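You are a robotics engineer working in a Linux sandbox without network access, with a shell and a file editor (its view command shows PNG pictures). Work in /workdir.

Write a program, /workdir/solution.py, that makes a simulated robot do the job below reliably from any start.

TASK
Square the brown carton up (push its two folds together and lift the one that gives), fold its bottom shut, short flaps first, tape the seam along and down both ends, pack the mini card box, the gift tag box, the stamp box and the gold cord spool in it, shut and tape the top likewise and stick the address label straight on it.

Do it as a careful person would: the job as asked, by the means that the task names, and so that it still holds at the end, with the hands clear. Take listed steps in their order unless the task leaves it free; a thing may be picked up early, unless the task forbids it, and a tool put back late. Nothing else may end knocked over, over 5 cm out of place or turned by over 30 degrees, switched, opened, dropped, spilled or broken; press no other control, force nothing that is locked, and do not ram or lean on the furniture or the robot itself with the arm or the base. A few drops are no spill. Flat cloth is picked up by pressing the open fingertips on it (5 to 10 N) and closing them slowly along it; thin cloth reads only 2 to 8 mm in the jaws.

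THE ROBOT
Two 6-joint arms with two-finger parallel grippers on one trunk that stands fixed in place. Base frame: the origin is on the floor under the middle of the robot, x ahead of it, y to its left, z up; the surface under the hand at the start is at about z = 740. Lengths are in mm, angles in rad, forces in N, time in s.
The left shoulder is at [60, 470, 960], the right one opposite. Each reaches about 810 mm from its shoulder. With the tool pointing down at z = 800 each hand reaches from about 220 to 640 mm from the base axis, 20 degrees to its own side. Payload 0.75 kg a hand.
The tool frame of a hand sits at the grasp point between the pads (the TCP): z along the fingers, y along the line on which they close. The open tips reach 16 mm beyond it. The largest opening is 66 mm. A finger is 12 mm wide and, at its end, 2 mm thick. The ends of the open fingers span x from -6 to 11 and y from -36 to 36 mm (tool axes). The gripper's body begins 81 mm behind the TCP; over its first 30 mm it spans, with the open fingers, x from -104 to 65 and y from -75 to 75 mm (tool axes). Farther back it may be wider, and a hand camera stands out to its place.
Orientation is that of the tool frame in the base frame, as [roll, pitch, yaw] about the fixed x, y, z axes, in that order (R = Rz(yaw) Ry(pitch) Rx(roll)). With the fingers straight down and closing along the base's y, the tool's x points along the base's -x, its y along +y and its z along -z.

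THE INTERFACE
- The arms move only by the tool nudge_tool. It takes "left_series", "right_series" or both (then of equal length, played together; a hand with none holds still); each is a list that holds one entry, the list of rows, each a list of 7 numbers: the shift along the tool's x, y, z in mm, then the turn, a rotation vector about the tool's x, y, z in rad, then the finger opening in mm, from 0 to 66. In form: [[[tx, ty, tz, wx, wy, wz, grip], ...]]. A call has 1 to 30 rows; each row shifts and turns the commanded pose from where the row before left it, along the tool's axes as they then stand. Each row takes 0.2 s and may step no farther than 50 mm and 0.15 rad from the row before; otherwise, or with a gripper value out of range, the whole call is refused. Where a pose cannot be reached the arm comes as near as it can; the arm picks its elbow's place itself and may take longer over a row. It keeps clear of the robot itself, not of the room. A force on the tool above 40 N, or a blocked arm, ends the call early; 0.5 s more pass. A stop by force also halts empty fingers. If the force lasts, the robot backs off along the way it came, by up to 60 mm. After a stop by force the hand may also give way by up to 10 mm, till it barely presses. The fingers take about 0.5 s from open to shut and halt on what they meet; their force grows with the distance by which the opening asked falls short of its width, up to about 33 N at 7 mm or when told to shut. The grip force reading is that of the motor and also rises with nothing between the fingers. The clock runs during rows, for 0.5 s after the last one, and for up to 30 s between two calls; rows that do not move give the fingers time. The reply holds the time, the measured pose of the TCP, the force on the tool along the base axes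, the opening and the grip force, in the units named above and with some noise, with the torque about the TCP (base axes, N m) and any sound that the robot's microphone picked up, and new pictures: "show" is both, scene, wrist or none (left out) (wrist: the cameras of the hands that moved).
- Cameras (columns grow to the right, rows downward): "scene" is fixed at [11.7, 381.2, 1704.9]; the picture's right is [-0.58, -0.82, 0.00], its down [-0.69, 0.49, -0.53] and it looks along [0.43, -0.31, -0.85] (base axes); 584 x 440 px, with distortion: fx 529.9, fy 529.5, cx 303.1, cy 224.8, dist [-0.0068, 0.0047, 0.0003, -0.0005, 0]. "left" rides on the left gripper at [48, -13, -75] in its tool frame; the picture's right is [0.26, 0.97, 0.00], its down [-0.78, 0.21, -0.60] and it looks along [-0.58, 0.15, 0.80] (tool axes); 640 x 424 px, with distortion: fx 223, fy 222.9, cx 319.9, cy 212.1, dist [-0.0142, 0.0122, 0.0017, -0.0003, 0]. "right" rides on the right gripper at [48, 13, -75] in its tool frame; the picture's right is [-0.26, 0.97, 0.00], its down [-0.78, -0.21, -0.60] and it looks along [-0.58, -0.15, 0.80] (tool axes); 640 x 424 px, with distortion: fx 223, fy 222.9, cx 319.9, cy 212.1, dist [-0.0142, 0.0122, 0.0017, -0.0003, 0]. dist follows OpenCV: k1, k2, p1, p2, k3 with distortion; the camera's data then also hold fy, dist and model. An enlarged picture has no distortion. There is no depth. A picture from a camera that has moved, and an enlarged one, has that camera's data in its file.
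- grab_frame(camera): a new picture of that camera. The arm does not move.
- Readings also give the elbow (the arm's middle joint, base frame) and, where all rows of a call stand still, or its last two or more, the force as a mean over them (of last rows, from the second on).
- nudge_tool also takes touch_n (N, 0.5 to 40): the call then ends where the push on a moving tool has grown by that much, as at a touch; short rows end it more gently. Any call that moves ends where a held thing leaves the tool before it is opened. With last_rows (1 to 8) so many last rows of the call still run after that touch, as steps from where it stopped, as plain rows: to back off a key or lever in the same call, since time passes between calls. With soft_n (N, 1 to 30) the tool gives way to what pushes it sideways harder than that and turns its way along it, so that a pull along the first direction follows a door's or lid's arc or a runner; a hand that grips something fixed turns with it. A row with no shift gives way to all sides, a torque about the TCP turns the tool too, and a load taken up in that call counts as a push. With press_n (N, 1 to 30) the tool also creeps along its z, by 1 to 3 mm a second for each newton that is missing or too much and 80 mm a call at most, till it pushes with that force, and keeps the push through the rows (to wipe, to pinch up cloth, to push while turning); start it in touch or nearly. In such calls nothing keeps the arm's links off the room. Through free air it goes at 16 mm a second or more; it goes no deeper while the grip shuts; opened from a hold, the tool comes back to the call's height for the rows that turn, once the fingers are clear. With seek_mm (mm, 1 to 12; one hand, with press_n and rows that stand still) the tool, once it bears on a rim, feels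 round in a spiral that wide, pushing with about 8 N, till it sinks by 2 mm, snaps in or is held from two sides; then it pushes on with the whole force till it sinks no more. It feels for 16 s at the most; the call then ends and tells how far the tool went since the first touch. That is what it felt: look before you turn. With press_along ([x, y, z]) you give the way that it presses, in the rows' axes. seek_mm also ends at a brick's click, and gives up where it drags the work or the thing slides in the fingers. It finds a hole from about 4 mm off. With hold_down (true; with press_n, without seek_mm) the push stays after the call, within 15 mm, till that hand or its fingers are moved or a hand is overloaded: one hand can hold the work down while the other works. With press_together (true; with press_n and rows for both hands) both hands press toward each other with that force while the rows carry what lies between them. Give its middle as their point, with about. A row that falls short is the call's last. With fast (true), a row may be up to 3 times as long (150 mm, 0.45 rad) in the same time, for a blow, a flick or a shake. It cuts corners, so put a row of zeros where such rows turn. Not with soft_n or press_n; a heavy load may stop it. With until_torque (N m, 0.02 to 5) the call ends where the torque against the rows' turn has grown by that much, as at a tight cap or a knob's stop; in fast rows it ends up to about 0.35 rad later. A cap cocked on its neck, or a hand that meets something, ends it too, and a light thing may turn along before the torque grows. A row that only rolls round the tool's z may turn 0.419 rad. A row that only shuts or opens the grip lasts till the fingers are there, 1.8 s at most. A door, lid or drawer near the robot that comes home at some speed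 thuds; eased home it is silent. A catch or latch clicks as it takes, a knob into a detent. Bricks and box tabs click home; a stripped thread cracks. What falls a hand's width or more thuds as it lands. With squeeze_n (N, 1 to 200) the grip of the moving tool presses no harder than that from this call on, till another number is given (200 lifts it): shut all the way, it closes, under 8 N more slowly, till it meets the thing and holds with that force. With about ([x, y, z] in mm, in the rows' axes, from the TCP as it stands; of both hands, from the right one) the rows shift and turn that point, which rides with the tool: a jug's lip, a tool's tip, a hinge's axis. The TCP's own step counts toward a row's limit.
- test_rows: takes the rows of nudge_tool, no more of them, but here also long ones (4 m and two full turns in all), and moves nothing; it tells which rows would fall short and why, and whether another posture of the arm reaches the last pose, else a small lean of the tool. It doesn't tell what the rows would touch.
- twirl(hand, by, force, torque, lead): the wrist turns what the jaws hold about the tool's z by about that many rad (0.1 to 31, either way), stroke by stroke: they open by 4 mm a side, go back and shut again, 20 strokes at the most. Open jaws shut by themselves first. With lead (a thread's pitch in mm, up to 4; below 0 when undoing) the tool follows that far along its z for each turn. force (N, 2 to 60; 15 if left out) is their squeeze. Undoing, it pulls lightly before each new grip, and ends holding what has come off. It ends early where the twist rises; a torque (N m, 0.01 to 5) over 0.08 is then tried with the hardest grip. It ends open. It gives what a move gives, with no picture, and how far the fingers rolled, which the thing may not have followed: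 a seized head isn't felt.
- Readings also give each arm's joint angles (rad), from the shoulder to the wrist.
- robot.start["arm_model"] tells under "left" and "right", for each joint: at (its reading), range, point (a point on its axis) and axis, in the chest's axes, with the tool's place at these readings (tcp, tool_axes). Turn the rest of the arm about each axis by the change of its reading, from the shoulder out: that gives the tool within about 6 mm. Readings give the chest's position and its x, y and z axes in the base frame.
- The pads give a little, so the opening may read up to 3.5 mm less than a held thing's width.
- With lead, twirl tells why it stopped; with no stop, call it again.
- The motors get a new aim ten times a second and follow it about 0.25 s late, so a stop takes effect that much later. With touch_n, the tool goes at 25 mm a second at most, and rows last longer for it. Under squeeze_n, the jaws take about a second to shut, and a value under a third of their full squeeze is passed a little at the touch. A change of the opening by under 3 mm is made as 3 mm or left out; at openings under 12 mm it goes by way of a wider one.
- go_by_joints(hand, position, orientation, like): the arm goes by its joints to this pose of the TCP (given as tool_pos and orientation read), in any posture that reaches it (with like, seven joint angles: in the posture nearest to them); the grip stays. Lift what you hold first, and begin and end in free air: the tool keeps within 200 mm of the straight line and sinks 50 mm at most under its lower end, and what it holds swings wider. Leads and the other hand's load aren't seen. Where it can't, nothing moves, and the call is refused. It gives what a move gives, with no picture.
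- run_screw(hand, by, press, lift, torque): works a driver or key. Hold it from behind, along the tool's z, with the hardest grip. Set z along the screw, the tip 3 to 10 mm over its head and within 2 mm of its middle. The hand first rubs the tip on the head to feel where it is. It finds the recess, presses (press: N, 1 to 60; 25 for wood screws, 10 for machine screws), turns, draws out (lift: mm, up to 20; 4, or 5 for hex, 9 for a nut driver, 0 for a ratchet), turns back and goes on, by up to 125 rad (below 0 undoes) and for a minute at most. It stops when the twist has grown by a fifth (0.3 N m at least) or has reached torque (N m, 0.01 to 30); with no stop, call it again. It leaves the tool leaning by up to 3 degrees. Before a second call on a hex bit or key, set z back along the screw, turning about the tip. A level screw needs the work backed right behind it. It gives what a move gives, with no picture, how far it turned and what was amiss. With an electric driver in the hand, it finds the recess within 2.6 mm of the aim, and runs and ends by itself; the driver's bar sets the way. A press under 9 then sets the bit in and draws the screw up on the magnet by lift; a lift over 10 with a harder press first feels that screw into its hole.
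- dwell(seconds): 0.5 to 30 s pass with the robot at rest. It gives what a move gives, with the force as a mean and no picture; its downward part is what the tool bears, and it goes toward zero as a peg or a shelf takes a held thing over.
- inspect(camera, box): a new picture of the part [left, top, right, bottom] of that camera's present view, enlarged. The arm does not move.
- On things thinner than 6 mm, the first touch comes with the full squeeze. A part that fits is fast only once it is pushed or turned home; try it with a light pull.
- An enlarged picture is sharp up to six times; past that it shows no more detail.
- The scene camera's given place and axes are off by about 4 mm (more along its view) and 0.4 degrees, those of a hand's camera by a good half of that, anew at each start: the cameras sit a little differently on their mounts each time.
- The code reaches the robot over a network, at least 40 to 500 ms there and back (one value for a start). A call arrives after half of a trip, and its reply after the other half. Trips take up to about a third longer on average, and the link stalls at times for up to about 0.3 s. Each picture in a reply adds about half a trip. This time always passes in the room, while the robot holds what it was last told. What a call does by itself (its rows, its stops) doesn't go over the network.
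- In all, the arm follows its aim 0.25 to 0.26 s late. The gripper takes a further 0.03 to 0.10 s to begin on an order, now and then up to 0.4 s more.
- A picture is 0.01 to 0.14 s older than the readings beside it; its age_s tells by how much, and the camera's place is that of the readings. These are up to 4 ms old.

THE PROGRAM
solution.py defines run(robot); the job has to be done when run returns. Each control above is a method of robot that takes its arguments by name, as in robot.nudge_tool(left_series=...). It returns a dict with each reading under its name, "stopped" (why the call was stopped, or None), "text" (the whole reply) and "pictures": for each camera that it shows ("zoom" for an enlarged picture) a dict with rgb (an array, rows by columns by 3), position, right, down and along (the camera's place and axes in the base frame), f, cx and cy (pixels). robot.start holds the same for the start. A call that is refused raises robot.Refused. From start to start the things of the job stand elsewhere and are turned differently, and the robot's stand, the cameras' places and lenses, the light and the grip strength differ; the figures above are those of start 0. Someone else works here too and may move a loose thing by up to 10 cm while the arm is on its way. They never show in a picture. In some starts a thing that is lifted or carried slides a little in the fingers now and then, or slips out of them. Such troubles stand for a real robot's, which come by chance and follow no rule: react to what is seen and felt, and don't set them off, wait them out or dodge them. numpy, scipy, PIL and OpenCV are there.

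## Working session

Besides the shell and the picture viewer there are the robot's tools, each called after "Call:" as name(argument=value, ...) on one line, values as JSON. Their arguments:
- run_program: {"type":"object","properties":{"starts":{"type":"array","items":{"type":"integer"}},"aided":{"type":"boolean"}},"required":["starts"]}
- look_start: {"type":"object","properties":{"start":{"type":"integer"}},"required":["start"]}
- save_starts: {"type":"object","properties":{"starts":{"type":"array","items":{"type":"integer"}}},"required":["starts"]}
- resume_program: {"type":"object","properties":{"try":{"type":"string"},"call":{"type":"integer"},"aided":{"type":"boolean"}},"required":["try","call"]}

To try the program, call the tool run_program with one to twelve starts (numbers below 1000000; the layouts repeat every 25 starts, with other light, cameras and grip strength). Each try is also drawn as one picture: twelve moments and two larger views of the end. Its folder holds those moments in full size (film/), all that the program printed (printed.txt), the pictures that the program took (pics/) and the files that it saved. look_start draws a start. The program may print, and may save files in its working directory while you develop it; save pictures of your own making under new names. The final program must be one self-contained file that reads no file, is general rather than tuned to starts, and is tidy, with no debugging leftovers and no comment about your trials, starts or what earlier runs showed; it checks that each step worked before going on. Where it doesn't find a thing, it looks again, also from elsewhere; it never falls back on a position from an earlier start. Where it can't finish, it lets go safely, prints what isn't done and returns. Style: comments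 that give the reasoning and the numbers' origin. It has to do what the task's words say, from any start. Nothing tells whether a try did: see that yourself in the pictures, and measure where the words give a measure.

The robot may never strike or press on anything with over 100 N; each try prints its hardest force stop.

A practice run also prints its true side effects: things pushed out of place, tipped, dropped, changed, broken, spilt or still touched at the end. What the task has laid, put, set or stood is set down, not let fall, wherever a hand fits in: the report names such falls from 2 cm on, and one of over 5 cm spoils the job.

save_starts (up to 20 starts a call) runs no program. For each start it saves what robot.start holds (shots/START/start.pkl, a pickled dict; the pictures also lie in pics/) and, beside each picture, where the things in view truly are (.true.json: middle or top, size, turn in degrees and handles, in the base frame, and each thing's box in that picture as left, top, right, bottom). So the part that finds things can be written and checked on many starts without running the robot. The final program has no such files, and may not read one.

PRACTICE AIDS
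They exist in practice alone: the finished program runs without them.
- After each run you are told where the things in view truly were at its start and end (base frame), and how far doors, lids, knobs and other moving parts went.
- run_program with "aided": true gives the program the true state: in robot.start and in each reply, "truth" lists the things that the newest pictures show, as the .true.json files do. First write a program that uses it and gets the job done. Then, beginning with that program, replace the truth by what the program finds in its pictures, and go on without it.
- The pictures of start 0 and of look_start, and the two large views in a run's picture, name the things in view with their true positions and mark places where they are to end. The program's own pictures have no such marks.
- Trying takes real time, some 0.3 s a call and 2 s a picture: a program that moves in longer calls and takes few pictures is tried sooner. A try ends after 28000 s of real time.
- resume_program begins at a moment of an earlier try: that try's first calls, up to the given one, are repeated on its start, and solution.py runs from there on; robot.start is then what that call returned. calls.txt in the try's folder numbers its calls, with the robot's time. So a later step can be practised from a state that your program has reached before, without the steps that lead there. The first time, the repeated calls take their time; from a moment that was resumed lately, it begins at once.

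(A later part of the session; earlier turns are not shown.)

```bash
cd /workdir && sed -n 1,430p src/h_job.py
```

```text
# ---------------------------------------------------------------------------
# The job.
# ---------------------------------------------------------------------------
HOLD_DOWN = 20.0                # N on the carton, so that the push on one flap (5 to 6 N, 195 mm up) neither slides nor tips it
SPRING_BACK = 0.585             # a flap that is let go keeps this share of the angle at which it was held
CARRY = 15.0                    # mm by which the empty carton is lifted when it is moved; dragged, the open tube would shear
PUSH_REACH = 62.0               # mm from a flap's fold to the fingertips that push it
# Opening the carton: skew, distance of the fingertip from the fold that stays down, and elevation of the fingers
# (degrees, mm, degrees). The walls spring back by a third, so they are pushed on to 138 degrees.
SWEEP = np.array([[0, 148, 55], [10, 147, 53], [20, 146, 50], [35, 143, 44], [50, 140, 38], [65, 138, 33], [80, 138, 30],
                  [92, 136, 30], [104, 134, 30], [116, 132, 30], [127, 130, 30], [138, 128, 30]], float)


def flap_torque(wall, degrees):
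    """N mm that a flap's fold takes when it is slowly bent by this much from its rest."""
    return (42.0, 58.0)[wall % 2] * np.sign(degrees) * min(abs(degrees), 100) ** 0.5


def pinning(C, R, y=-128.5, z=BOARD + 1.5):
    """The shut fingertips on the near edge of the flat carton, whose floor frame is C."""
    return tip_pose(at(C, [22, y, z]), R)


def lifting(C, choice, pressed=False):
    """Tool poses that take the lower finger of the open hand under the right fold, and on through the sweep."""
    place, steep, bearing, side = choice
    poses = []
    for skew, r, elevation in SWEEP:
        elevation = (elevation + steep * max(0, 1 - skew / 50)) * DEG
        z = C[:3, :3] @ (np.cos(elevation) * level(np.pi - bearing * DEG) - np.sin(elevation) * Z)
        r = r if pressed else max(r, 166 - skew / 8)
        point = [LONG / 2, place, -1 if pressed else 3] + ry(-skew * DEG) @ [r, 0, -BOARD * np.sin(skew * DEG)]
        poses.append(tip_pose(at(C, point), axes(z, y=side * Z)) @ pose([0, side * OPEN / 2, 0]))
    return poses


class Job:
    def __init__(self, robot):
        self.rig = Rig(robot)
        self.carton = None
        self.things = {"table": [box(np.eye(4), [-300, -1500, TABLE - 200], [1500, 1500, TABLE])],
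                       "stand": [box(np.eye(4), [-300, -640, 0], [180, 640, 840])]}

    # -- Getting about ------------------------------------------------------

    def scene(self, carton=None, without=(), more=(), other=None, stubs=()):
        """What an arm has to keep clear of; other is (hand, pose or None) for the other arm."""
        carton = carton or self.carton
        boxes = [b for name, some in self.things.items() if name not in without for b in some] + list(more)
        if carton is not None and "carton" not in without:
            boxes += carton.boxes(stubs)
        if other is not None:
            arm = self.rig.arms[other[0]]
            other = arm_balls(arm, arm.aim_q if other[1] is None else arm.solve(other[1]))
        return Obstacles(boxes, other)

    def pick(self, hand, options, path, scenes, what, width=0.0):
        cost, choice = choose(self.rig.arms[hand], options, path, scenes, width)
        if choice is None:
            raise Trouble("the %s hand has no room to %s" % (hand, what))
        NOTE("pick", what, hand, cost, choice)
        if cost > 3: WHY(self.rig.arms[hand], path(choice), scenes, width)
        return choice

    def travel(self, rest=0, **poses):
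        """Bring the hands to these poses by free ways: both at once, unless they would meet."""
        rig = self.rig
        goals = {h: rig.arms[h].solve(T) for h, T in poses.items()}
        if len(goals) == 2:
            joints = rig.rows_of(rest, **{h: route(rig.arms[h], q, self.scene()) for h, q in goals.items()})
            (a, radii_a, _), (b, radii_b, _) = (arm_balls(rig.arms[h], joints[h]) for h in HANDS)
            apart = np.array([(cdist(p, q) - radii_a[:, None] - radii_b).min() for p, q in zip(a, b)])
            if apart.min() > min(40, apart[0] - 1, apart[-1] - 1):
                return self.ran(rig.play(joints))
        for h, q in goals.items():
            way = route(rig.arms[h], q, self.scene(other=(HANDS[h == "left"], None)))
            self.ran(rig.play(rig.rows_of(rest, **{h: way})))

    def ran(self, through):
        if not through:
            raise Trouble("an arm met something that it should not have")

    def move(self, **how):
        self.ran(self.rig.move(**how))

    def approach(self, back=55.0, speed=100.0, **poses):
        """Travel to just behind these poses, make sure that the carton is still there, then go in along the fingers."""
        self.travel(rest=1, **{h: T @ pose(-back * Z) for h, T in poses.items()})
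        self.confirm()
        self.move(speed=speed, rest=1, **poses)

    def spot(self, wanted, cartons):
        """The place near the wanted one where cartons(place), the states on the way there, keep clear of the other things."""
        others = self.scene(without=("table", "stand", "carton"))
        places = [np.array(wanted) + (x, y) for x in (-20, 0, 20) for y in range(-60, 81, 10)]
        return min(places, key=lambda place: np.linalg.norm((place - wanted) / [25, 40]) + max(
            0.0, 22 - min(others.distance(c.outline()).min() for c in cartons(place))) / 3)

    # -- Looking ------------------------------------------------------------

    def vantage(self, hand, target, bearing, elevation=46, distance=410):
        """Tool pose whose camera sees the target from about this bearing and elevation (degrees), beside the fingers."""
        arm = self.rig.arms[hand]

        def viewing(choice):
            b, e, roll = np.array(choice) * DEG
            return [gaze(arm, target + distance * (np.cos(e) * level(b) + np.sin(e) * Z), target, -25 * DEG, roll)]

        options = [((b / 25) ** 2 + (e / 12) ** 2 + (roll / 50) ** 2, (bearing + b, elevation + e, roll))
                   for b in range(-40, 41, 10) for e in (-10, 0, 10) for roll in range(-60, 61, 20)]
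        return viewing(self.pick(hand, options, viewing, self.scene(), "look", OPEN))[0]

    def shots(self, cameras, points):
        return [self.rig.look(name, points) for name in cameras]

    def see_carton(self):
        """Both hands go up and out to their sides and look at the carton from there."""
        middle = self.carton.middle()
        self.travel(rest=2, **{h: self.vantage(h, middle, 112 * arm.chain.side) for h, arm in self.rig.arms.items()})
        self.carton = SEE_CARTON(self, "carton", self.shots(HANDS + ("scene",), self.carton.outline()), self.carton)

    def confirm(self):
        seen = SEE_CARTON(self, "confirm", self.shots(HANDS, self.carton.outline()), self.carton)
        if np.linalg.norm(seen.outline() - self.carton.outline(), axis=1).max() > 12:
            raise Trouble("the carton has moved")

    def survey(self):
        rig = self.rig
        self.travel(rest=2, **{h: self.vantage(h, np.array([450, 170 * arm.chain.side, TABLE]), 135 * arm.chain.side, 65, 480)
                               for h, arm in rig.arms.items()})
        SEE_ALL(self, self.shots(HANDS + ("scene",), None))

    # -- Squaring -----------------------------------------------------------

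    def plan_square(self, C):
        """Cost, rotation of the left hand and choice for the right one, for opening the carton at this place."""
        rig = self.rig
        scenes = [self.scene(lying_carton(C, max(2, skew) * DEG)) for skew in SWEEP[:, 0]]
        cost, R = choose(rig.left, stances(C[:3, :3] @ [0, 1, -1], 30, closing=Z, step=5), lambda R: [pinning(C, R, -141, 0)] + [pinning(C, R)] * (len(scenes) - 1), scenes, 0.0)
        if R is None:
            return np.inf, None, None
        # Lifted farther from the held edge than this, the carton would tip over that edge.
        options = [((place + 105) / 25 + (steep / 20) ** 2 + (bearing / 40) ** 2, (place, steep, bearing, side))
                   for place in (-105, -92, -80) for steep in (0, 7, 14, 20) for bearing in range(-30, 51, 10) for side in (1, -1)]
        holder = arm_balls(rig.left, rig.left.solve(pinning(C, R)), 0.0)
        more, choice = choose(rig.right, options, lambda c: lifting(C, c), [scene.beside(holder) for scene in scenes], OPEN)
        return cost + more, R, choice

    def make_room(self):
        """Slide the flat carton to where the left hand can come at its near edge and the right one under its fold."""
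        rig, C = self.rig, self.carton.floor()
        outline, hand = at(inv(C), self.carton.outline()), hand_balls(OPEN, -1)
        fingers = at(lifting(np.eye(4), (-105, 7, 0, 1))[0], hand[:, :3])
        tray, gun = (Obstacles(self.things[name]) for name in ("tray", "gun"))
        opened = Obstacles(lying_carton(np.eye(4), SWEEP[-1, 0] * DEG).boxes())
        goods = box_corners([b for name in GOODS for b in self.things[name]])

        def rate(F):
            # Opened beyond square, the left wall leans out over the goods; beside the gun a finger has to fit in.
            room = np.array([[thing.distance(at(blend(C, F, s), outline)).min() for thing in (tray, gun)] for s in (0, 0.3, 0.6, 1)])
            spare = np.r_[room[-1], opened.distance(at(inv(F), goods)).min(), (gun.distance(at(F, fingers)) - hand[:, 3]).min()]
            x, y, bearing = F[0, 3], F[1, 3], heading(F[:3, 0]) / DEG
            off = np.r_[(x - 485) / 35, (bearing + 86) / 25, max(0, y + x / 2 - bearing - 490) / 25, np.maximum([20, 25, 15, 20] - spare, 0) / 9]
            return off @ off + np.maximum(np.minimum(room[0], 12) - room, 0).sum() + (F is not C) * (0.7 + gap(F, C) @ np.array([0.003, 0.5]))

        places = [C] + [pose([x, C[1, 3] + y, TABLE], rz(a * DEG)) for x in range(440, 516, 15) for y in range(-64, 65, 8) for a in range(-102, -73, 4)]
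        best, goal = np.inf, C
        for rough, F in sorted(((rate(F), F) for F in places), key=lambda pair: pair[0])[:40]:
            cost = rough + self.plan_square(F)[0] if rough + 0.8 < best else np.inf
            if cost < best:
                best, goal = cost, F
        NOTE("room", np.round(C[:2, 3]), heading(C[:3, 0]) / DEG, rate(C), "->", np.round(goal[:2, 3]), heading(goal[:3, 0]) / DEG, rate(goal), best)
        if goal is C:
            return
        frames = [blend(C, goal, s) for s in np.linspace(0, 1, 4)]
        cartons = [lying_carton(F, self.carton.skew) for F in frames]
        scenes = [self.scene(c) for c in cartons]

        def touching(hand, R, up=0.0):
            return [tip_pose(at(F, [-50 if hand == "left" else 170, -65, 3 * BOARD + up]), R) for F in frames]

        # The pads grip only if the fingers lean about the line on which they close.
        options = [(cost, axes(z, y=side * np.cross(z, Z) + 1e-3 * Y)) for cost, z in leans(-Z, 30) for side in (1, -1)]
        _, choices = choose_both(rig.arms, {h: (options, lambda R, h=h: touching(h, R, 3)) for h in HANDS}, scenes, 0.0)
        if choices is None:
            raise Trouble("the hands have no room to slide the carton")
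        NOTE("slide", _, *choices.items())
        rig.left.grip = rig.right.grip = 0
        self.approach(**{h: touching(h, R, 10)[0] for h, R in choices.items()})
        paths = {h: [rig.arms[h].pressing(T, -8 * Z + 2.5 * k * unit(poses[-1][:3, 3] - poses[0][:3, 3] + 1e-3)) for T, k in zip(poses, (0, 1, 1, 1))]
                 for h, R in choices.items() for poses in [touching(h, R)]}
        self.move(speed=40, rest=1, **{h: p[0] for h, p in paths.items()})
        self.move(speed=60, rest=1, **{h: p[1:] for h, p in paths.items()})
        self.carton = cartons[-1]
        self.move(speed=80, **{h: touching(h, R, 50)[-1] for h, R in choices.items()})
        self.see_carton()

    def square_up(self):
        """Push the right fold toward the left one and up. The left hand holds the lower layer, which else lifts along."""
        rig, C = self.rig, self.carton.floor()
        way = C[:3, :3]
        cost, R, choice = self.plan_square(C)
        if choice is None:
            raise Trouble("the hands have no room to open the carton")
        NOTE("square", cost, R, choice)
        arc = lifting(C, choice, pressed=True)
        outside = shifted(arc[0], way @ [22, 0, 8])
        rig.left.grip, rig.right.grip = 0, OPEN
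        self.travel(rest=1, left=pinning(C, R, -150, 55), right=shifted(outside, 70 * Z))
        self.confirm()
        self.move(left=pinning(C, R, -142, 12), right=outside, speed=80)
        # The lowest flap juts out 4 mm from under the others. The tip feels for the table, then slides in over that ledge.
        self.move(left=pinning(C, R, -142, -6), speed=25, rest=2)
        floor = at(rig.left.now, TIP * Z)[2] - TABLE
        self.move(left=[pinning(C, R, -142, floor + 4.5), pinning(C, R, -136, floor + 4.5)], speed=20, rest=2)
        error = at(rig.left.now, TIP * Z)[2] - TABLE - floor - 4.5
        NOTE("floor", floor, error)
        self.move(left=pinning(C, R, -123, floor + 4.5 - error), speed=20, rest=1)
        self.move(left=rig.left.pressing(pinning(C, R, -123, floor + BOARD), -13 * Z), speed=20, rest=1)
        NOTE("down", at(inv(C), at(rig.left.now, TIP * Z)) - floor * Z)
        self.move(right=[shifted(outside, -9 * Z), arc[0]], speed=25, rest=1)
        self.move(right=arc[1:3], speed=40, rest=1)
        TELL(self, "20", lying_carton(C, 20 * DEG))
        self.move(right=arc[3:], speed=80, rest=20)
        TELL(self, "138", lying_carton(C, 138 * DEG))
        self.move(right=arc[-2:4:-1], speed=100)
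        self.carton = lying_carton(C, 90 * DEG)
        here = rig.left.now
        self.move(left=shifted(here, way @ [0, -2, 6]), right=arc[5] @ pose(-30 * Z), speed=60, rest=2)
        self.move(left=[shifted(here, way @ d) for d in ([0, -22, 12], [0, -40, 60])], speed=60)
        self.see_carton()

    # -- Turning the carton -------------------------------------------------

    def facing(self, pair, *cartons):
        """Which of the two walls of a pair each hand works on: the one that looks toward its shoulder."""
        toward = sum(c.wall(pair)[:3, 0] @ Y for c in cartons or [self.carton])
        return {"left": pair + 2 * (toward < 0), "right": pair + 2 * (toward >= 0)}

    def roll(self):
        """Lay the carton that stands with its shut end up on its far side, so that the open end looks toward the robot.

        Only the pads have friction, so each open hand straddles an edge and presses one pad's end on a wall, near the
        corner that is to rise. That makes a free pivot: the lifted carton tips by its own weight, till it hangs beyond
        the angle at which its lowest edge passes under the pivot. That edge is set down, and the carton rolled over it.
        """
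        rig, carton = self.rig, self.carton
        up, rising = -Z, -np.sign(carton.T[0, 1]) * Y
        corners = at(inv(carton.T), box_corners(carton.boxes()))
        edge = corners[np.argmin(corners @ (up + rising))]
        pivot = rising * (SHORT / 2 - 17) + up * 26
        hang = 64 * DEG
        axis, spin = np.cross(rising, up), wrap(2 * heading(carton.T[:3, 0]) - np.pi) / -2

        def lying(place):
            return [carton.but(T=pose([*place, 0], rz(spin) @ carton.T[:3, :3] @ rot(axis * np.pi / 2))).on_table()]

        last, = lying(self.spot((505, -10), lying))
        landing = [last.but(T=last.T @ turn_about(edge, axis * (a - np.pi / 2))) for a in np.linspace(hang - 6 * DEG, np.pi / 2, 4)]
        hanging = at(landing[0].T, pivot) - 0.3 * (at(last.T, pivot) - at(landing[0].T, pivot))
        cartons = [carton]
        for s in np.linspace(0, 1, 7)[1:]:
            R = rz(s * s * spin) @ carton.T[:3, :3] @ rot(axis * s * hang)
            way = (1 - s * s) * at(carton.T, pivot) + s * s * hanging
            cartons.append(carton.but(T=pose(way - R @ pivot, R)).on_table(14 * (s > 0.6)))
        cartons += landing
        walls, scenes = self.facing(0, *cartons), [self.scene(c) for c in cartons]
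        turns = [np.arctan2(c.T[2, :3] @ rising, c.T[2, :3] @ up) for c in cartons]

        def holding(hand, choice, off=0.0):
            round_, tilt, slant, side = choice
            poses = []
            for c, turn in zip(cartons, turns):
                n = c.wall(walls[hand])[:3, 0]
                point = at(c.T, pivot)
                point = point + n * (n @ (c.wall(walls[hand])[:3, 3] - point) + BOARD / 2 + off)
                free = c.T[:3, :3] @ rot(-axis * (round_ * DEG + turn - np.clip(1.2 * (turn - 22 * DEG), 0, 50 * DEG))) @ up
                across = np.sin(tilt * DEG) * free - np.cos(tilt * DEG) * n
                z = rot(across * slant * DEG) @ (-np.cos(tilt * DEG) * free - np.sin(tilt * DEG) * n)
                poses.append(tip_pose(point + across * OPEN / 2, axes(z, y=side * across)))
            return poses

        options = [(((a - 25) / 60) ** 2 + (slant / 25) ** 2 + abs(tilt - 42) / 20, (a, tilt, slant, side))
                   for a in range(-15, 66, 10) for tilt in (42, 50) for slant in (-30, -15, 0, 15, 30) for side in (1, -1)]
        choices = {h: self.pick(h, options, lambda c: holding(h, c, 3), scenes, "take hold of the carton", OPEN) for h in HANDS}
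        rig.left.grip = rig.right.grip = OPEN
        self.approach(**{h: holding(h, c, 8)[0] for h, c in choices.items()})
        rig.settle(*HANDS, tries=1)
        paths = {h: [rig.arms[h].pressing(T, -7 * c.wall(walls[h])[:3, 0], [0, -choice[-1] * OPEN / 2, TIP])
                     for T, c in zip(holding(h, choice), cartons)] for h, choice in choices.items()}
        self.move(speed=30, rest=1, **{h: p[0] for h, p in paths.items()})
        self.move(speed=80, rest=1, **{h: p[1:] for h, p in paths.items()})
        self.carton = last
        away = {h: holding(h, c, 10)[-1] for h, c in choices.items()}
        self.move(speed=60, **{h: [T, T @ pose(-40 * Z)] for h, T in away.items()})
        self.see_carton()

    def steer(self, cartons, walls):
        """Take the carton by the flap of one of these walls, with the hand that is best placed, through these states."""
        rig = self.rig
        plans = [(*self.plan({h: self.pinch(wall, (0, 20, -20, 40, -40, 60, -60), cartons)}, cartons, [wall]), h) for h in HANDS for wall in walls]
        _, paths, hand = min(plans, key=lambda plan: plan[0])
        if paths is None:
            raise Trouble("the hands have no room to take the carton by a flap")
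        poses = paths[hand]
        rig.arms[hand].grip = 36
        self.approach(**{hand: poses[0]})
        rig.settle(hand, tries=1)
        rig.fingers(squeeze=18, rows=6, **{hand: 0})
        self.move(speed=90, rest=1, **{hand: poses[1:]})
        self.carton = cartons[-1]
        rig.fingers(**{hand: 36})
        self.move(speed=80, **{hand: poses[-1] @ pose(-55 * Z)})
        self.see_carton()

    def stand_up(self):
        """Raise the lying carton by its upper flap, so that this end comes on top. Its lowest edge would wedge on the
        table as it passes under the hand, so it is lifted clear by then."""
        carton = self.carton
        axis, spin = unit(np.cross(carton.T[:3, 2], Z)), wrap(2 * heading(carton.T[:3, 0]) - np.pi) / -2

        def raising(place):
            cartons = [carton.but(T=pose(carton.T[:3, 3] + s * np.r_[place - carton.T[:2, 3], 0], rz(s * spin) @ rot(axis * s * np.pi / 2) @ carton.T[:3, :3]))
                       .on_table(np.interp(s, [0.2, 0.45], [0, CARRY])) for s in np.linspace(0, 1, 10)]
            return cartons + [cartons[-1].on_table(2)]

        self.steer(raising(self.spot((435, carton.T[1, 3]), lambda place: raising(place)[3::3])), [1 if carton.T[2, 1] > 0 else 3])

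    def swing(self, wanted, bearing):
        """Turn and shift the standing carton by one of its long flaps, till its length lies along the bearing (degrees).
        With goods in it, it is too heavy for the flap and stays on the table."""
        T = self.carton.T
        spin, lift = wrap(2 * (bearing * DEG - heading(T[:3, 0]))) / 2, CARRY if len(self.goods) == len(GOODS) else 3

        def swinging(place):
            return [self.carton.but(T=pose(T[:3, 3] + s * np.r_[place - T[:2, 3], 0] + up * Z, rz(s * spin) @ T[:3, :3]))
                    for s, up in zip([0, 0.02, 0.25, 0.5, 0.75, 1, 1], [0, lift, lift, lift, lift, lift, 2])]

        place = self.spot(wanted, lambda place: swinging(place)[2::2])
        NOTE("swing", place)
        if np.linalg.norm(place - T[:2, 3]) > 18 or abs(spin) > 6 * DEG:
            self.steer(swinging(place), (1, 3))

    # -- Flaps --------------------------------------------------------------

    def pinch(self, wall, asides, cartons):
        """Options and path for holding a flap between the pads while the carton passes through these states."""
        def path(choice):
            aside, slant, side = choice
            return [c.flap(wall) @ pose([0, aside, FLAP - 10], axes(rx(slant * DEG) @ -Z, y=side * X)) for c in cartons]

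        return [(((aside - asides[0]) / 50) ** 2 + (slant / 45) ** 2, (aside, slant, side))
                for aside in asides for slant in range(-50, 51, 10) for side in (1, -1)], path

    def push(self, wall, asides, cartons):
        """Options and path for keeping the shut fingertips on a flap while it goes through these states."""
        angles = np.array([c.folds[0, wall] for c in cartons]) / DEG
        inward, W = np.sign(angles[-1] - angles[0]), cartons[0].wall(wall)[:3, :3]

        def path(choice):
            R, rise, aside = choice
            return [tip_pose(at(c.flap(wall), [inward * (BOARD / 2 + 2 + 8 * (a == angles[0])), aside, PUSH_REACH]),
                             rot(-W[:, 1] * rise * DEG * (a - angles[0]) / (angles[-1] - angles[0])) @ R) for c, a in zip(cartons, angles)]

        # A finger's sides spread by 21 degrees, so it must lean more than that from the flap to touch with its tip.
        lean = -15 if inward < 0 else 38 - angles[0] / (2 if angles[0] < 0 else 3)
        return [(cost + abs(rise) / 100 + k / 3, (R, rise, aside)) for cost, R in stances(W @ [-np.tan(lean * DEG), -asides[0] / 80, -1], 30, step=15)
                for rise in ((0, -20) if inward < 0 else (0, 20, 35)) for k, aside in enumerate(asides)], path

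    def plan(self, tasks, cartons, walls):
        """Cost and tool poses for the tasks (options and path) of one or both hands on the flaps of these walls."""
        arms, scenes = self.rig.arms, [self.scene(c, stubs=walls) for c in cartons[:1] + cartons]
        whole = {h: (options, lambda choice, path=path: [path(choice)[0] @ pose(-55 * Z)] + path(choice)) for h, (options, path) in tasks.items()}
        if len(tasks) == 2:
            cost, choices = choose_both(arms, whole, scenes, 15.0)
        else:
            (hand, task), = whole.items()
            other = arms[HANDS[hand == "left"]]
            cost, choice = choose(arms[hand], *task, [scene.beside(arm_balls(other, other.q)) for scene in scenes], 15.0)
            choices = choice and {hand: choice}
        NOTE("plan", walls, cost, *(choices or {}).items())
        return cost, choices and {h: tasks[h][1](choice) for h, choice in choices.items()}

    def bend(self, *alternatives, bearing=()):
        """Bend flaps by the best of the alternatives, and return the hands' paths. An alternative has, for one or both
        hands, the method (pinch or push), the wall, the angles (degrees) and the places along the flap.

        The fingertips slide freely, and of two flaps that are pushed against each other the first to yield would take
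        all the way. So one hand pinches its flap, or is named in `bearing` and holds the carton down through its flap.
        """
        rig, carton, plans = self.rig, self.carton, []
        for moves in alternatives:
            walls = [wall for _, wall, _, _ in moves.values()]
            cartons = [carton.but(folds=dict(zip(walls, step))) for step in np.transpose([angles for _, _, angles, _ in moves.values()]) * DEG]
            tasks = {h: method(wall, asides, cartons) for h, (method, wall, _, asides) in moves.items()}
            plans.append((*self.plan(tasks, cartons, walls), moves, cartons))
        _, paths, moves, cartons = min(plans, key=lambda plan: plan[0])
        if paths is None:
            raise Trouble("the hands have no room to fold the flaps")
        forces, pinching = {}, [h for h in moves if moves[h][0] == self.pinch]
        for h, (_, wall, angles, _) in moves.items():
            sizes = [0 if a == angles[0] else HOLD_DOWN if h in bearing and a == angles[-1] else
                     flap_torque(wall, a - carton.folds[0, wall] / DEG) / PUSH_REACH for a in angles]
            forces[h] = np.array([-size * c.flap(wall)[:3, 0] for size, c in zip(sizes, cartons)])
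            rig.arms[h].grip = 36 if h in pinching else 0
        self.approach(**{h: p[0] for h, p in paths.items()})
        for h in pinching:
            forces[h] = -forces[HANDS[h == "left"]] * [1, 1, 0]
            rig.settle(h, tries=1)
            rig.fingers(squeeze=30, rows=6, **{h: 0})
        self.move(speed=45, rest=20, **{h: [rig.arms[h].pressing(*pair) for pair in zip(p, forces[h])][1:] for h, p in paths.items()})
        self.carton = cartons[-1]
        TELL(self, "held")
        return paths

    def let_go(self, paths, walls):
        """Let bent flaps spring back, which they do by about four tenths."""
        self.move(speed=70, **{h: [p[-3], shifted(p[-3] @ pose(-25 * Z), 45 * Z)] for h, p in paths.items()})
        self.carton = self.carton.but(folds={wall: SPRING_BACK * self.carton.folds[0, wall] for wall in walls})
        self.see_carton()

    def flare(self):
        """Bend the long flaps outward, out of the hand's way: the near one between the pads, the far one from inside."""
        near = 3 if self.carton.T[0, 1] > 0 else 1
        rest = self.carton.folds[0] / DEG
        pulled, pushed = np.linspace(rest[near], -48, 5), np.r_[rest[4 - near] + 10, np.linspace(rest[4 - near], -48, 5)[1:]]
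        paths = self.bend(*({a: (self.pinch, near, pulled, [0, 20, -20]), b: (self.push, 4 - near, pushed, [0, 20, -20])} for a, b in (HANDS, HANDS[::-1])))
        self.move(speed=70, **{h: p[-3] for h, p in paths.items()})
        self.rig.fingers(**dict.fromkeys(HANDS, 20))
```

```bash
cd /workdir && sed -n 431,850p src/h_job.py
```

```text
        self.let_go(paths, (1, 3))

    def plan_short(self, hand, held, first, second):
        """Cost, the holder's pose, the other hand's poses at these angles, and the lever of its second push."""
        carton, holder, wall = self.carton, HANDS[hand == "left"], self.facing(0)[hand]
        W, corner = carton.wall(wall)[:3, :3], 1 if held == (wall + 1) % 4 else -1
        cost, hold = self.plan({holder: self.pinch(held, [corner * a for a in (70, 55, 40)], [carton])}, [carton], [held])
        if hold is None:
            return np.inf, None, None, None
        # The open tube gives way by 10 degrees, till the flap comes down between the long walls and squares it.
        giving = carton.skew - corner * 10 * DEG * (carton.folds[1, 1] < 1)
        skews = np.r_[np.interp(first, [0, 15, 60, 100], [carton.skew, giving, giving, np.pi / 2]), [np.pi / 2] * len(second)]
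        cartons = [carton.sheared(skew, held).but(folds={wall: a * DEG}) for skew, a in zip(skews, first + second)]
        scenes = [self.scene(c, more=[box(c.flap(i), [-10, -LONG / 2, 30], [10, LONG / 2, FLAP + 8]) for i in (1, 3)],
                             other=(holder, hold[holder][0])) for c in cartons]

        def pushing(choice):
            lean, twist, aside, reach = choice
            poses = []
            for c, (y, z) in zip(cartons, [(64, 68)] * len(first) + [(aside, reach)] * len(second)):
                along = W @ [-np.tan(np.interp(c.folds[0, wall] / DEG, [0, 149], [32, 0]) * DEG), corner * np.tan(lean * DEG), -1]
                poses.append(tip_pose(at(c.flap(wall), [BOARD / 2 + 2, corner * y, z]), axes(along, y=rz(twist * DEG) @ W[:, 0])))
            return poses

        options = [(abs(lean - 15) / 30 + (50 - aside) / 30 + (58 - reach) / 12, (lean, twist + half, aside, reach)) for lean in range(5, 31, 5)
                   for twist in range(-45, 46, 15) for half in (0, 180) for aside in (50, 42, 34) for reach in (58, 52, 46)]
        more, choice = choose(self.rig.arms[hand], options, pushing, scenes, 0.0)
        more -= 5 * W[:, 0] @ carton.wall(held)[:3, 0]      # at a narrow corner the flap would jam on the held one
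        NOTE("short", hand, held, cost, more, choice)
        return (cost + more, hold[holder][0], pushing(choice), choice[-1]) if choice else (np.inf, None, None, None)

    def fold_short(self, hand, deep):
        """Crease a short flap. The carton slides or shears more easily than a flap bends, so the other hand holds a long
        flap, and the first push is slow and near their common corner. A deep second one, nearer to the fold, where the
        hand has room, takes the flap on down into the carton, so that it stays level when let go."""
        rig, carton = self.rig, self.carton
        holder, wall = HANDS[hand == "left"], self.facing(0)[hand]
        first, second = [-14, 15, 35, 60, 80, 100], [42, 65, 90, 110, 125, 138, 151] if deep else [42]
        _, hold, poses, reach = min((self.plan_short(hand, held, first, second) for held in (1, 3)), key=lambda plan: plan[0])
        if poses is None:
            raise Trouble("the hands have no room to fold a short flap")
        rig.arms[holder].grip, rig.arms[hand].grip = 36, 0
        self.approach(**{holder: hold, hand: poses[0]})
        rig.settle(*HANDS, tries=1)
        rig.fingers(squeeze=20, rows=6, **{holder: 0})
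        torques = np.r_[np.interp(first, [0, 15, 135], [0, 250, 500]) / 68, np.interp(second, [55, 110, 149], [0, 430, 530]) / reach]
        forces = [-force * carton.flap(wall, a * DEG)[:3, 0] for a, force in zip(first + second, torques)]
        pushes = [rig.arms[hand].pressing(T, force) for T, force in zip(poses, forces)]
        holds = [rig.arms[holder].pressing(hold, -force * [1, 1, 0]) for force in forces]
        self.move(speed=10, **{hand: pushes[1:4], holder: holds[1:4]})
        TELL(self, "60")
        self.move(speed=30, rest=5, **{hand: pushes[4:6], holder: holds[4:6]})
        TELL(self, "first")
        self.move(speed=80, **{hand: [poses[4], poses[3], poses[2], poses[6]], holder: hold})
        if deep:
            self.move(speed=45, rest=25, **{hand: pushes[7:], holder: holds[7:]})
            TELL(self, "creased")
            self.move(speed=80, **{hand: [poses[-3], poses[-5], poses[-6]], holder: hold})
        self.carton = carton.but(folds={wall: SPRING_BACK * max(first + second) * DEG})
        self.move(speed=80, rest=1, **{hand: rig.arms[hand].aim @ pose(-80 * Z)})
        rig.fingers(**{holder: 36})
        self.move(speed=80, **{holder: hold @ pose(-55 * Z)})
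        self.see_carton()

    def crease_short(self, packed):
        for hand in HANDS[::-1]:
            self.fold_short(hand, deep=hand == "right" or not packed)

    def crease_long(self, packed):
        """Fold both long flaps down and let them go. They wedge fast on short flaps that stand 5 degrees above level."""
        rig, walls, S = self.rig, self.facing(1), self.seam_frame()

        def folding(hand, wait=0):
            first = self.carton.folds[0, walls[hand]] / DEG - 8
            return self.push, walls[hand], [first] * (1 + wait) + [a for a in (-12, 8, 25, 45, 65, 80, 91) if a > first + 10], [0, -20, 20]

        closing = folding("right", wait=2 * packed)
        count = len(closing[2])
        if packed:
            # The flap over the pile could not be creased, so the left hand holds it till the first long flap lies on it.
            wall = 0 if self.carton.wall(0)[:3, 0] @ S[:3, 0] < 0 else 2
            first = self.carton.folds[0, wall] / DEG - 8
            sense = np.sign(self.carton.wall(wall)[:3, 1] @ S[:3, 1])
            holding = self.push, wall, [first, (first + ON_GOODS) / 2] + [ON_GOODS] * (count - 2), [30 * sense, 38 * sense]
        else:
            holding = self.pinch, walls["left"], [self.carton.folds[0, walls["left"]] / DEG] * count, [0, -20, 20]
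        paths = self.bend({"left": holding, "right": closing}, bearing=HANDS)
        if packed:
            self.carton = self.carton.but(folds={wall: np.pi / 2})
        else:
            rig.fingers(left=24)
        self.move(left=[rig.left.now @ pose(-15 * Z), rig.left.now @ pose(-110 * Z)], speed=80)
        self.let_go(paths | self.bend({"left": folding("left")}), (1, 3))

    def hold_shut(self):
        """Press both creased long flaps down with the left hand, a fingertip on each, clear of where the tape begins."""
        rig, left, S = self.rig, self.rig.left, self.seam_frame()
        R = min((axes(S[:3, :3] @ [np.sin(40 * DEG), 0, -np.cos(40 * DEG)], y=s * S[:3, 1]) for s in (1, -1)),
                key=lambda R: abs(left.solve(pose(S[:3, 3], R))[5]))
        rest = self.carton.folds[0, [1, 3]].min() / DEG
        reach = 60.0    # from the folds; the jaws close as these spots near each other, so that the pads need not slide
        for angle in (rest - 12, rest + 8, (rest + 98) / 2, 90):
            T = tip_pose(at(S, [-40, 0, reach * np.cos(angle * DEG)]), R)
            left.grip = min(OPEN, SHORT + BOARD - 2 * reach * np.sin(angle * DEG))
            if angle < rest:
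                self.travel(rest=1, left=shifted(T, 40 * Z))
                self.confirm()
                self.move(left=T, speed=80, rest=1)
                rig.settle("left")
            else:
                self.move(left=left.pressing(T, -2 * flap_torque(1, angle - rest) / reach * Z - 5 * (angle == 90) * Z), speed=40, rest=1)
        self.carton = self.carton.but(folds=dict.fromkeys(range(4), np.pi / 2))
        self.carton = SEE_CARTON(self, "held shut", self.shots(HANDS + ("scene",), self.carton.outline()), self.carton)

    # -- Tape ---------------------------------------------------------------

    def plan_gun(self, G):
        """The grip, and tool poses from the lying gun to the gun upright in the air; it is tipped up over its nose."""
        nose = at(G, [5, -8, -GUN_HEIGHT])

        def raising(choice, shares=(0.33, 0.65)):
            tilt, lean, elevation, veer = choice
            upright = rotvec(gun_pose(Z, elevation, rz(veer * DEG) @ -G[:3, 0])[:3, :3] @ G[:3, :3].T)
            poses = [turn_about(nose, upright * s) @ G @ gun_grip(tilt) for s in (*shares, 1)]
            return [G @ turn_about([0, 31, -10], lean * DEG * X) @ gun_grip(tilt)] + poses[:-1] + [shifted(poses[-1], [-20, 0, 110])]

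        options = [(abs(tilt) / 15 + lean / 5 + abs(elevation - 45) / 40 + abs(veer + 15) / 50, (tilt, lean, elevation, veer))
                   for tilt in (0, -5, -10) for lean in range(2, 15) for elevation in (45, 60) for veer in (0, -15, -30)]
        choice = self.pick("right", options, raising, self.scene(without=["gun"]), "take up the tape gun", 22.0)
        return gun_grip(choice[0]), raising(choice, np.linspace(0.02 * choice[1], 0.65, 10))

    def bend_wrist(self, flipped):
        """High above the table, let the right wrist go over to its other posture."""
        arm = self.rig.right
        T = pose([400, -380, 1080], axes([0.2, 0.5, -0.8], y=-Y if arm.flipped else Y))
        self.travel(right=T)
        arm.flipped = flipped
        q = arm.solve(T @ pose(R=rz(np.pi)))
        self.ran(any(self.rig.jump("right", q) and np.abs(arm.q - q).max() < 0.15 for _ in range(3)))

    def see_gun(self):
        self.travel(rest=2, right=self.vantage("right", at(self.G, GUN_MIDDLE), -150, 62, 340))
        SEE_GUN(self, "gun", self.shots(("right", "scene"), box_corners(gun_boxes(self.G))))

    def take_gun(self):
        rig, arm = self.rig, self.rig.right
        arm.grip = 44
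        if not arm.flipped:
            self.bend_wrist(True)
        self.travel(rest=2, right=self.plan_gun(self.G)[1][0] @ pose(-90 * Z))
        SEE_GUN(self, "gun near", self.shots(["right"], box_corners(gun_boxes(self.G))))
        self.grip, poses = self.plan_gun(self.G)
        self.gun_way = [T @ inv(self.grip) for T in poses]
        self.travel(right=poses[0] @ pose(-90 * Z))
        del self.things["gun"]
        rig.move(right=poses[0] @ pose(-35 * Z), rest=1)
        rig.settle("right")
        rig.move(right=poses[0], speed=60, rest=1)
        rig.settle("right")
        rig.fingers(right=0, squeeze=200)
        middle = at(inv(self.grip), GUN_MIDDLE)
        arm.load = (0.25, middle)
        rig.move(right=poses[1:-1], speed=80, spin=0.4, rest=1)
        arm.load = (0.45, middle)
        arm.carried = np.c_[at(inv(self.grip), gun_balls()[:, :3]), gun_balls()[:, 3:]]
        rig.move(right=poses[-1], speed=80, spin=0.4, rest=1)

    def seam_frame(self):
        """Frame on the middle of the shut end, with x along the seam and away from the robot."""
        T = self.carton.T
        return pose(T[:3, 3] + (WALL_HALF[1] + BOARD) * Z, axes(Z, x=T[:3, 0] * np.sign(T[0, 0])))

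    def gun_aim(self, S, along, up, elevation, push_along=0.0, push_up=0.0):
        """The aim that has the roller's middle at this place of the seam frame, pushing with this force."""
        G = gun_pose(at(S, [along, 0, up]), elevation, -S[:3, 0])
        force = S[:3, :3] @ [push_along, 0, push_up]
        # Beyond 0.4 N m the handle prises the jaws apart, and the gun turns in them by 25 degrees for each N m.
        held = at(G, GUN_HELD)
        torque = G[:3, 2] @ (np.cross(G[:3, 3] - held, -force) + np.cross(at(G, GUN_MIDDLE) - held, -4.4 * Z)) / 1000
        T = G @ turn_about(GUN_HELD, -np.sign(torque) * max(0.0, abs(torque) - 0.4) * 25 * DEG * Z) @ self.grip
        return self.rig.right.pressing(T, force, at(inv(T), G[:3, 3]))

    def tape(self):
        rig, left = self.rig, self.rig.left
        S = self.seam_frame()

        def go(*stops, speed=40):
            rig.move(right=[self.gun_aim(S, *stop) for stop in stops], speed=speed, rest=1)
            if TRACE: TELL(self, str(stops[-1])); gfix(self, False, False)

        self.travel(right=self.gun_aim(S, 160, 40, 102))
        for _ in range(2):
            rig.move(right=self.gun_aim(S, 145, 25, 102), rest=1)
            rig.settle("right")
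            SEE_HELD(self, "held gun", self.shots(HANDS + ("scene",), box_corners(gun_boxes(rig.right.now @ inv(self.grip))[:5])))
        rig.move(right=self.gun_aim(S, 145, -45, 108), rest=1)
        rig.settle("right")
        go((125, -45, 108, -4), (125, -45, 108, -5.5))
        go((125, -8, 108, -5.5))
        go((125, 0, 105, -2.5), (124, 10, 102, -1.5), (118, 19, 102, -0.5), (102, 19, 100))
        go((100, 12, 100, 0, -7), (20, 12, 95, 0, -7))
        rig.move(left=[left.now @ pose(-15 * Z), shifted(left.now @ pose(-30 * Z), S[:3, :3] @ [-10, 70, 30])], speed=80, rest=1)
        left.grip = 0
        R = self.pick("left", stances(S[:3, :3] @ [0, -1, -1], 20), lambda R: [tip_pose(at(S, [30, 55, 2]), R)],
                      self.scene(without=["carton"], other=("right", None)), "hold the carton")
        hold = tip_pose(at(S, [30, 55, 2]), R)
        rig.move(left=[hold @ pose(-50 * Z), shifted(hold, 10 * Z), left.pressing(hold, -14 * Z)], speed=100, rest=1)
        go((-40, 12, 80, 0, -7), (-108, 12, 50, 0, -7), speed=60)
        go((-122, 12, 45, 0, -5), (-145, 10, 35), (-145, -10, 30), (-138, -38, 30))
        go((-125, -38, 30, 2.5), (-125, -38, 30, 5))
        go((-125, -52, 30, 5))
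        NOTE("heard", rig.heard)
        rig.heard = ""
        for elevation in (44, 48, 52, 56, 60, 64):
            go((-125 - (elevation - 44) / 5, -52, elevation, 5))
            if "snap" in rig.heard:
                break
        go((-170, -50, 50), (-170, 60, 60), speed=80)
        rig.move(left=[hold, hold @ pose(-60 * Z)], speed=60)
        NOTE("heard", rig.heard)

    def put_gun(self):
        rig, arm = self.rig, self.rig.right
        poses = [G @ self.grip for G in self.gun_way]
        self.travel(right=poses[-1])
        rig.move(right=poses[-2], speed=80, spin=0.4)
        arm.load, arm.carried = (0.25, arm.load[1]), None
        rig.move(right=poses[-3::-1], speed=80, spin=0.4, rest=1)
        arm.load = None
        rig.fingers(right=44)
        rig.move(right=poses[0] @ pose(-90 * Z), speed=100)
        self.things["gun"] = gun_boxes(self.G)

    # -- Goods --------------------------------------------------------------

    def see_goods(self):
        points = box_corners([b for name in self.goods for b in self.things[name]])
        self.travel(rest=2, left=self.vantage("left", points.mean(0), 160, 62, 340))
        SEE_GOODS(self, "goods", self.shots(("left", "scene"), points))

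    def pack(self, name):
        """Set one of the goods down in its corner of the carton."""
        rig, arm, carton = self.rig, self.rig.left, self.carton
        size, (along, aside, height) = np.array(GOODS[name][0], float), GOODS[name][1]
        G = self.goods[name]
        near = np.sign(carton.T[:3, 0] @ (arm.chain.shoulder - carton.T[:3, 3]))
        slot = carton.T @ pose([near * along, aside, BOARD - WALL_HALF[0] + height], rz(np.pi * (near * along < 0)))
        outward = np.sign(near * along * aside)

        def carrying(choice):
            spin, offset, lean, tilt = choice
            grip = tip_pose([offset, 0, size[2] - 15], axes(ry(-lean * DEG) @ -Z, x=X))
            take = G @ pose(R=rz(spin * DEG)) @ grip
            # The hand's rail is nearly as wide as the carton, so the hand leans till the rail is in the middle.
            put = slot @ turn_about([0, -outward * size[1] / 2, 0], outward * tilt * DEG * X) @ grip
            return [take, take @ pose(-60 * Z)] + [shifted(put, up * Z) for up in (190 - height, 120, 80, 40, 0)]

        spins = range(0, 360, 30) if size[0] == size[1] else (0, 180)
        options = [(abs(offset) / 25 + lean / 60 + abs(tilt - 14) / 10, (spin, offset, lean, tilt)) for spin in spins
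                   for offset in ((0,) if size[0] == size[1] else (-14, 0, 14)) for lean in (0, 8, 16, 24) for tilt in (10, 14, 18, 22)]
        width = min(OPEN, size[1] + 14)
        scene = self.scene(without=[name, "tray"])
        cost, choice = choose(arm, options, carrying, scene, width, steady=False)
        NOTE("pack", name, cost, choice); WHY(arm, carrying(choice), scene, width)
        take, over, above, *_, put = carrying(choice)
        arm.grip = OPEN
        self.travel(rest=2, left=over)
        SEE_GOODS(self, "good near " + name, self.shots(["left"], box_corners(self.things[name])))
        rig.move(left=take @ pose(-25 * Z), rest=1)
        rig.settle("left")
        rig.move(left=take, speed=60, rest=1)
        rig.fingers(left=0, squeeze=10, rows=6)
        del self.things[name], self.goods[name]
        rig.move(left=shifted(take, 70 * Z), speed=100)
        held = inv(take) @ G
        arm.grip, arm.carried = 0, np.c_[at(held, good_balls(size)[:, :3]), good_balls(size)[:, 3:]]
        self.travel(left=above)
        rig.settle("left")
        SEE_PACKED(self, "above " + name, self.shots(HANDS, None))
        rig.move(left=shifted(put, 25 * Z), speed=110, rest=1)
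        rig.settle("left", tries=1)
        rig.move(left=put, speed=50, rest=1)
        rig.fingers(left=width)
        arm.carried = None
        rig.move(left=[shifted(put, 30 * Z), above], speed=120, rest=2)
        SEE_PACKED(self, "packed " + name, self.shots(HANDS, self.carton.outline()))
        GOOD(self, name, "left")

    # -- Label --------------------------------------------------------------

    def see_label(self):
        points = at(self.label, [[x, y, 0] for x in (-20, 140) for y in (-65, 65)])
        self.travel(rest=2, right=self.vantage("right", points.mean(0), 180, 55, 280))
        SEE_LABEL(self, "label", self.shots(("right", "scene"), points))

    def stick_label(self):
        """Pinch the label by the end that sticks out of the feeder, and lay it on the right long flap, free end first."""
        rig, left, right, S = self.rig, self.rig.left, self.rig.right, self.seam_frame()
        pinch = np.array([13.0, 0, 0])
        free = LABEL[0] - pinch[0]

        def holding(frame, pitch, slant, side):
            return frame @ turn_about(pinch, pitch * DEG * Y) @ tip_pose(pinch, axes(level(slant * DEG), y=side * Z))

        def place(slant):
            """Frame of the label on the carton; it points the way that has the hand come from the right."""
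            return S @ pose([0, -LABEL[1] / 2 - 2, 0], rz(np.pi * (slant < 0))) @ pose(-LABEL[0] / 2 * X)

        def hanging(pitch):
            return (pitch + 16 * np.cos(pitch * DEG)) * DEG

        def laying(choice):
            """The hand goes round the label's free end, which stays put. It ends 16 mm up, with the label curving down to
            the flap in an arc, and 4 mm of slack."""
            _, pitch, slant, side = choice
            p = pitch * DEG
            flat = free - 16 * (p - np.sin(p)) / (1 - np.cos(p)) - 4
            arc = np.linspace([free, hanging(pitch)], [np.hypot(flat, 16), np.arctan2(16, flat)], 4)
            return [holding(place(slant) @ pose([free - r * np.cos(a), 0, r * np.sin(a) + up]), pitch, slant, side)
                    for (r, a), up in zip([arc[0], *arc], (30, 0, 0, 0, 0))]

        def taking(choice):
            pitch, _, slant, side = choice
            return [holding(self.label @ pose(d), pitch, slant, side) for d in ([-25, -25 * np.tan(slant * DEG / 2), 0], [0, 0, 0], [12, 0, 50], [15, 0, 140])]

        options = [((pitch / 35) ** 2 + lay / 30 + abs(abs(slant) - 45) / 40, (pitch, lay, slant, side)) for pitch in (15, 22, 30, 38, 46, 54)
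                   for lay in (30, 38, 46) for slant in (-60, -45, -30, -15, 15, 30, 45, 60) for side in (1, -1)]
        cost, choice = choose(right, options, lambda c: taking(c) + laying(c), self.scene(), 8.0, steady=False)
        if choice is None:
            raise Trouble("the right hand has no room to take the label")
        NOTE("label", cost, choice); WHY(right, taking(choice) + laying(choice), self.scene(), 8.0)
        before, take, *lifted = taking(choice)
        right.grip = 18
        self.approach(back=20, right=before)
        rig.settle("right")
        SEE_LABEL(self, "label near", self.shots(["right"], at(self.label, [[x, y, 0] for x in (-20, 120) for y in (-50, 50)])))
        self.move(right=take, speed=30, rest=1)
        rig.fingers(right=0, squeeze=15, rows=6)
        self.move(right=lifted, speed=50, rest=1)
        sheet = inv(lifted[-1]) @ shifted(self.label, self.label[:3, :3] @ [15, 0, 140]) @ turn_about(pinch, hanging(choice[0]) * Y)
        right.carried = np.array([[*at(sheet, [x, y, 0]), 12, 8] for x in (60, 105) for y in (-30, 30)])
        over, *down = laying(choice)
        self.travel(right=shifted(over, 20 * Z))
        right.carried = None
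        self.move(right=over, speed=50, rest=2)
        rig.settle("right")
        SEE_PACKED(self, "label over", self.shots(HANDS, np.vstack([self.carton.outline(), over[:3, 3]])))
        self.move(right=down, speed=25, rest=1)
        LAB(self, "down")
        L = place(choice[2])

        def dabbing(R, spots):
            return [tip_pose(at(L, [*spot, 0]), R) for spot in spots]

        def dab(arm, poses):
            """Wiping would drag the carton along, so the fingertips press spot after spot."""
            self.move(speed=70, **{arm.name: [P for T in poses for P in (
                shifted(T, 7 * Z), arm.pressing(T, -6 * Z), arm.pressing(T, -8 * Z), shifted(T, 7 * Z))]})

        spots = [(104, 0), (104, 24), (104, -24), (80, 0)]
        R = self.pick("left", stances(-Z, 40), lambda R: dabbing(R, spots), self.scene(without=["carton"], other=("right", None)), "press the label")
        *first, hold = dabbing(R, spots)
        left.grip = 0
        self.travel(left=shifted(first[0], 40 * Z))
        dab(left, first)
        self.move(left=[shifted(hold, 7 * Z), left.pressing(hold, -7 * Z)], speed=70, rest=1)
        rig.fingers(right=8)
        self.move(right=[shifted(down[-1], L[:3, :3] @ d) for d in ([-25, 0, 2], [-45, 0, 15])], speed=30, rest=1)
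        LAB(self, "pulled")
        self.move(right=right.aim @ pose(-40 * Z), left=shifted(hold, 60 * Z))
        self.see_carton()
        spots = [(x, 0) for x in np.linspace(106, 7, 8)]
        options = [(cost, R) for cost, R in stances(-Z, 40, closing=L[:3, 1]) if abs(R[2, 1]) < 0.02]
        (_, R), arm = min(((choose(arm, options, lambda R: dabbing(R, spots[::7]), self.scene(without=["carton"]), 56.0), arm)
                           for arm in (left, right)), key=lambda plan: plan[0][0])
        if R is None:
            raise Trouble("the hands have no room to press the label on")
        arm.grip = 18
        self.travel(**{arm.name: shifted(dabbing(R, spots)[0], 30 * Z)})
        dab(arm, dabbing(R, spots))
        rig.fingers(**{arm.name: 56})
        dab(arm, dabbing(R, spots[::-1]))
        self.move(**{arm.name: shifted(arm.aim, 40 * Z)})
        LAB(self, "done")
        self.see_carton()

    # -- The whole job ------------------------------------------------------

    def seal(self, packed):
        self.swing((420, -10), -35)
        self.crease_long(packed)
        checkpoint(self, "long%d" % packed)
        self.see_gun()
        self.hold_shut()
        self.take_gun()
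        self.tape()
        self.put_gun()
        self.bend_wrist(False)
        self.see_carton()

    def turn_over(self):
        self.carton = self.carton.upended()
        self.roll()
        self.stand_up()

    def fill(self):
        self.swing((395, 50), -90)
        self.flare()
        for name in GOODS:
            self.see_goods()
            self.pack(name)

    def steps(self):
        return [("survey", self.survey), ("room", self.make_room), ("square", self.square_up), ("up", self.stand_up),
                ("swung", lambda: self.swing((400, 0), -90)), ("flared", self.flare), ("short", lambda: self.crease_short(False)), ("bottom", lambda: self.seal(False)),
                ("over", self.turn_over), ("filled", self.fill), ("creased", lambda: self.crease_short(True)), ("top", lambda: self.seal(True)),
                ("label", lambda: (self.see_label(), self.stick_label()))]
```

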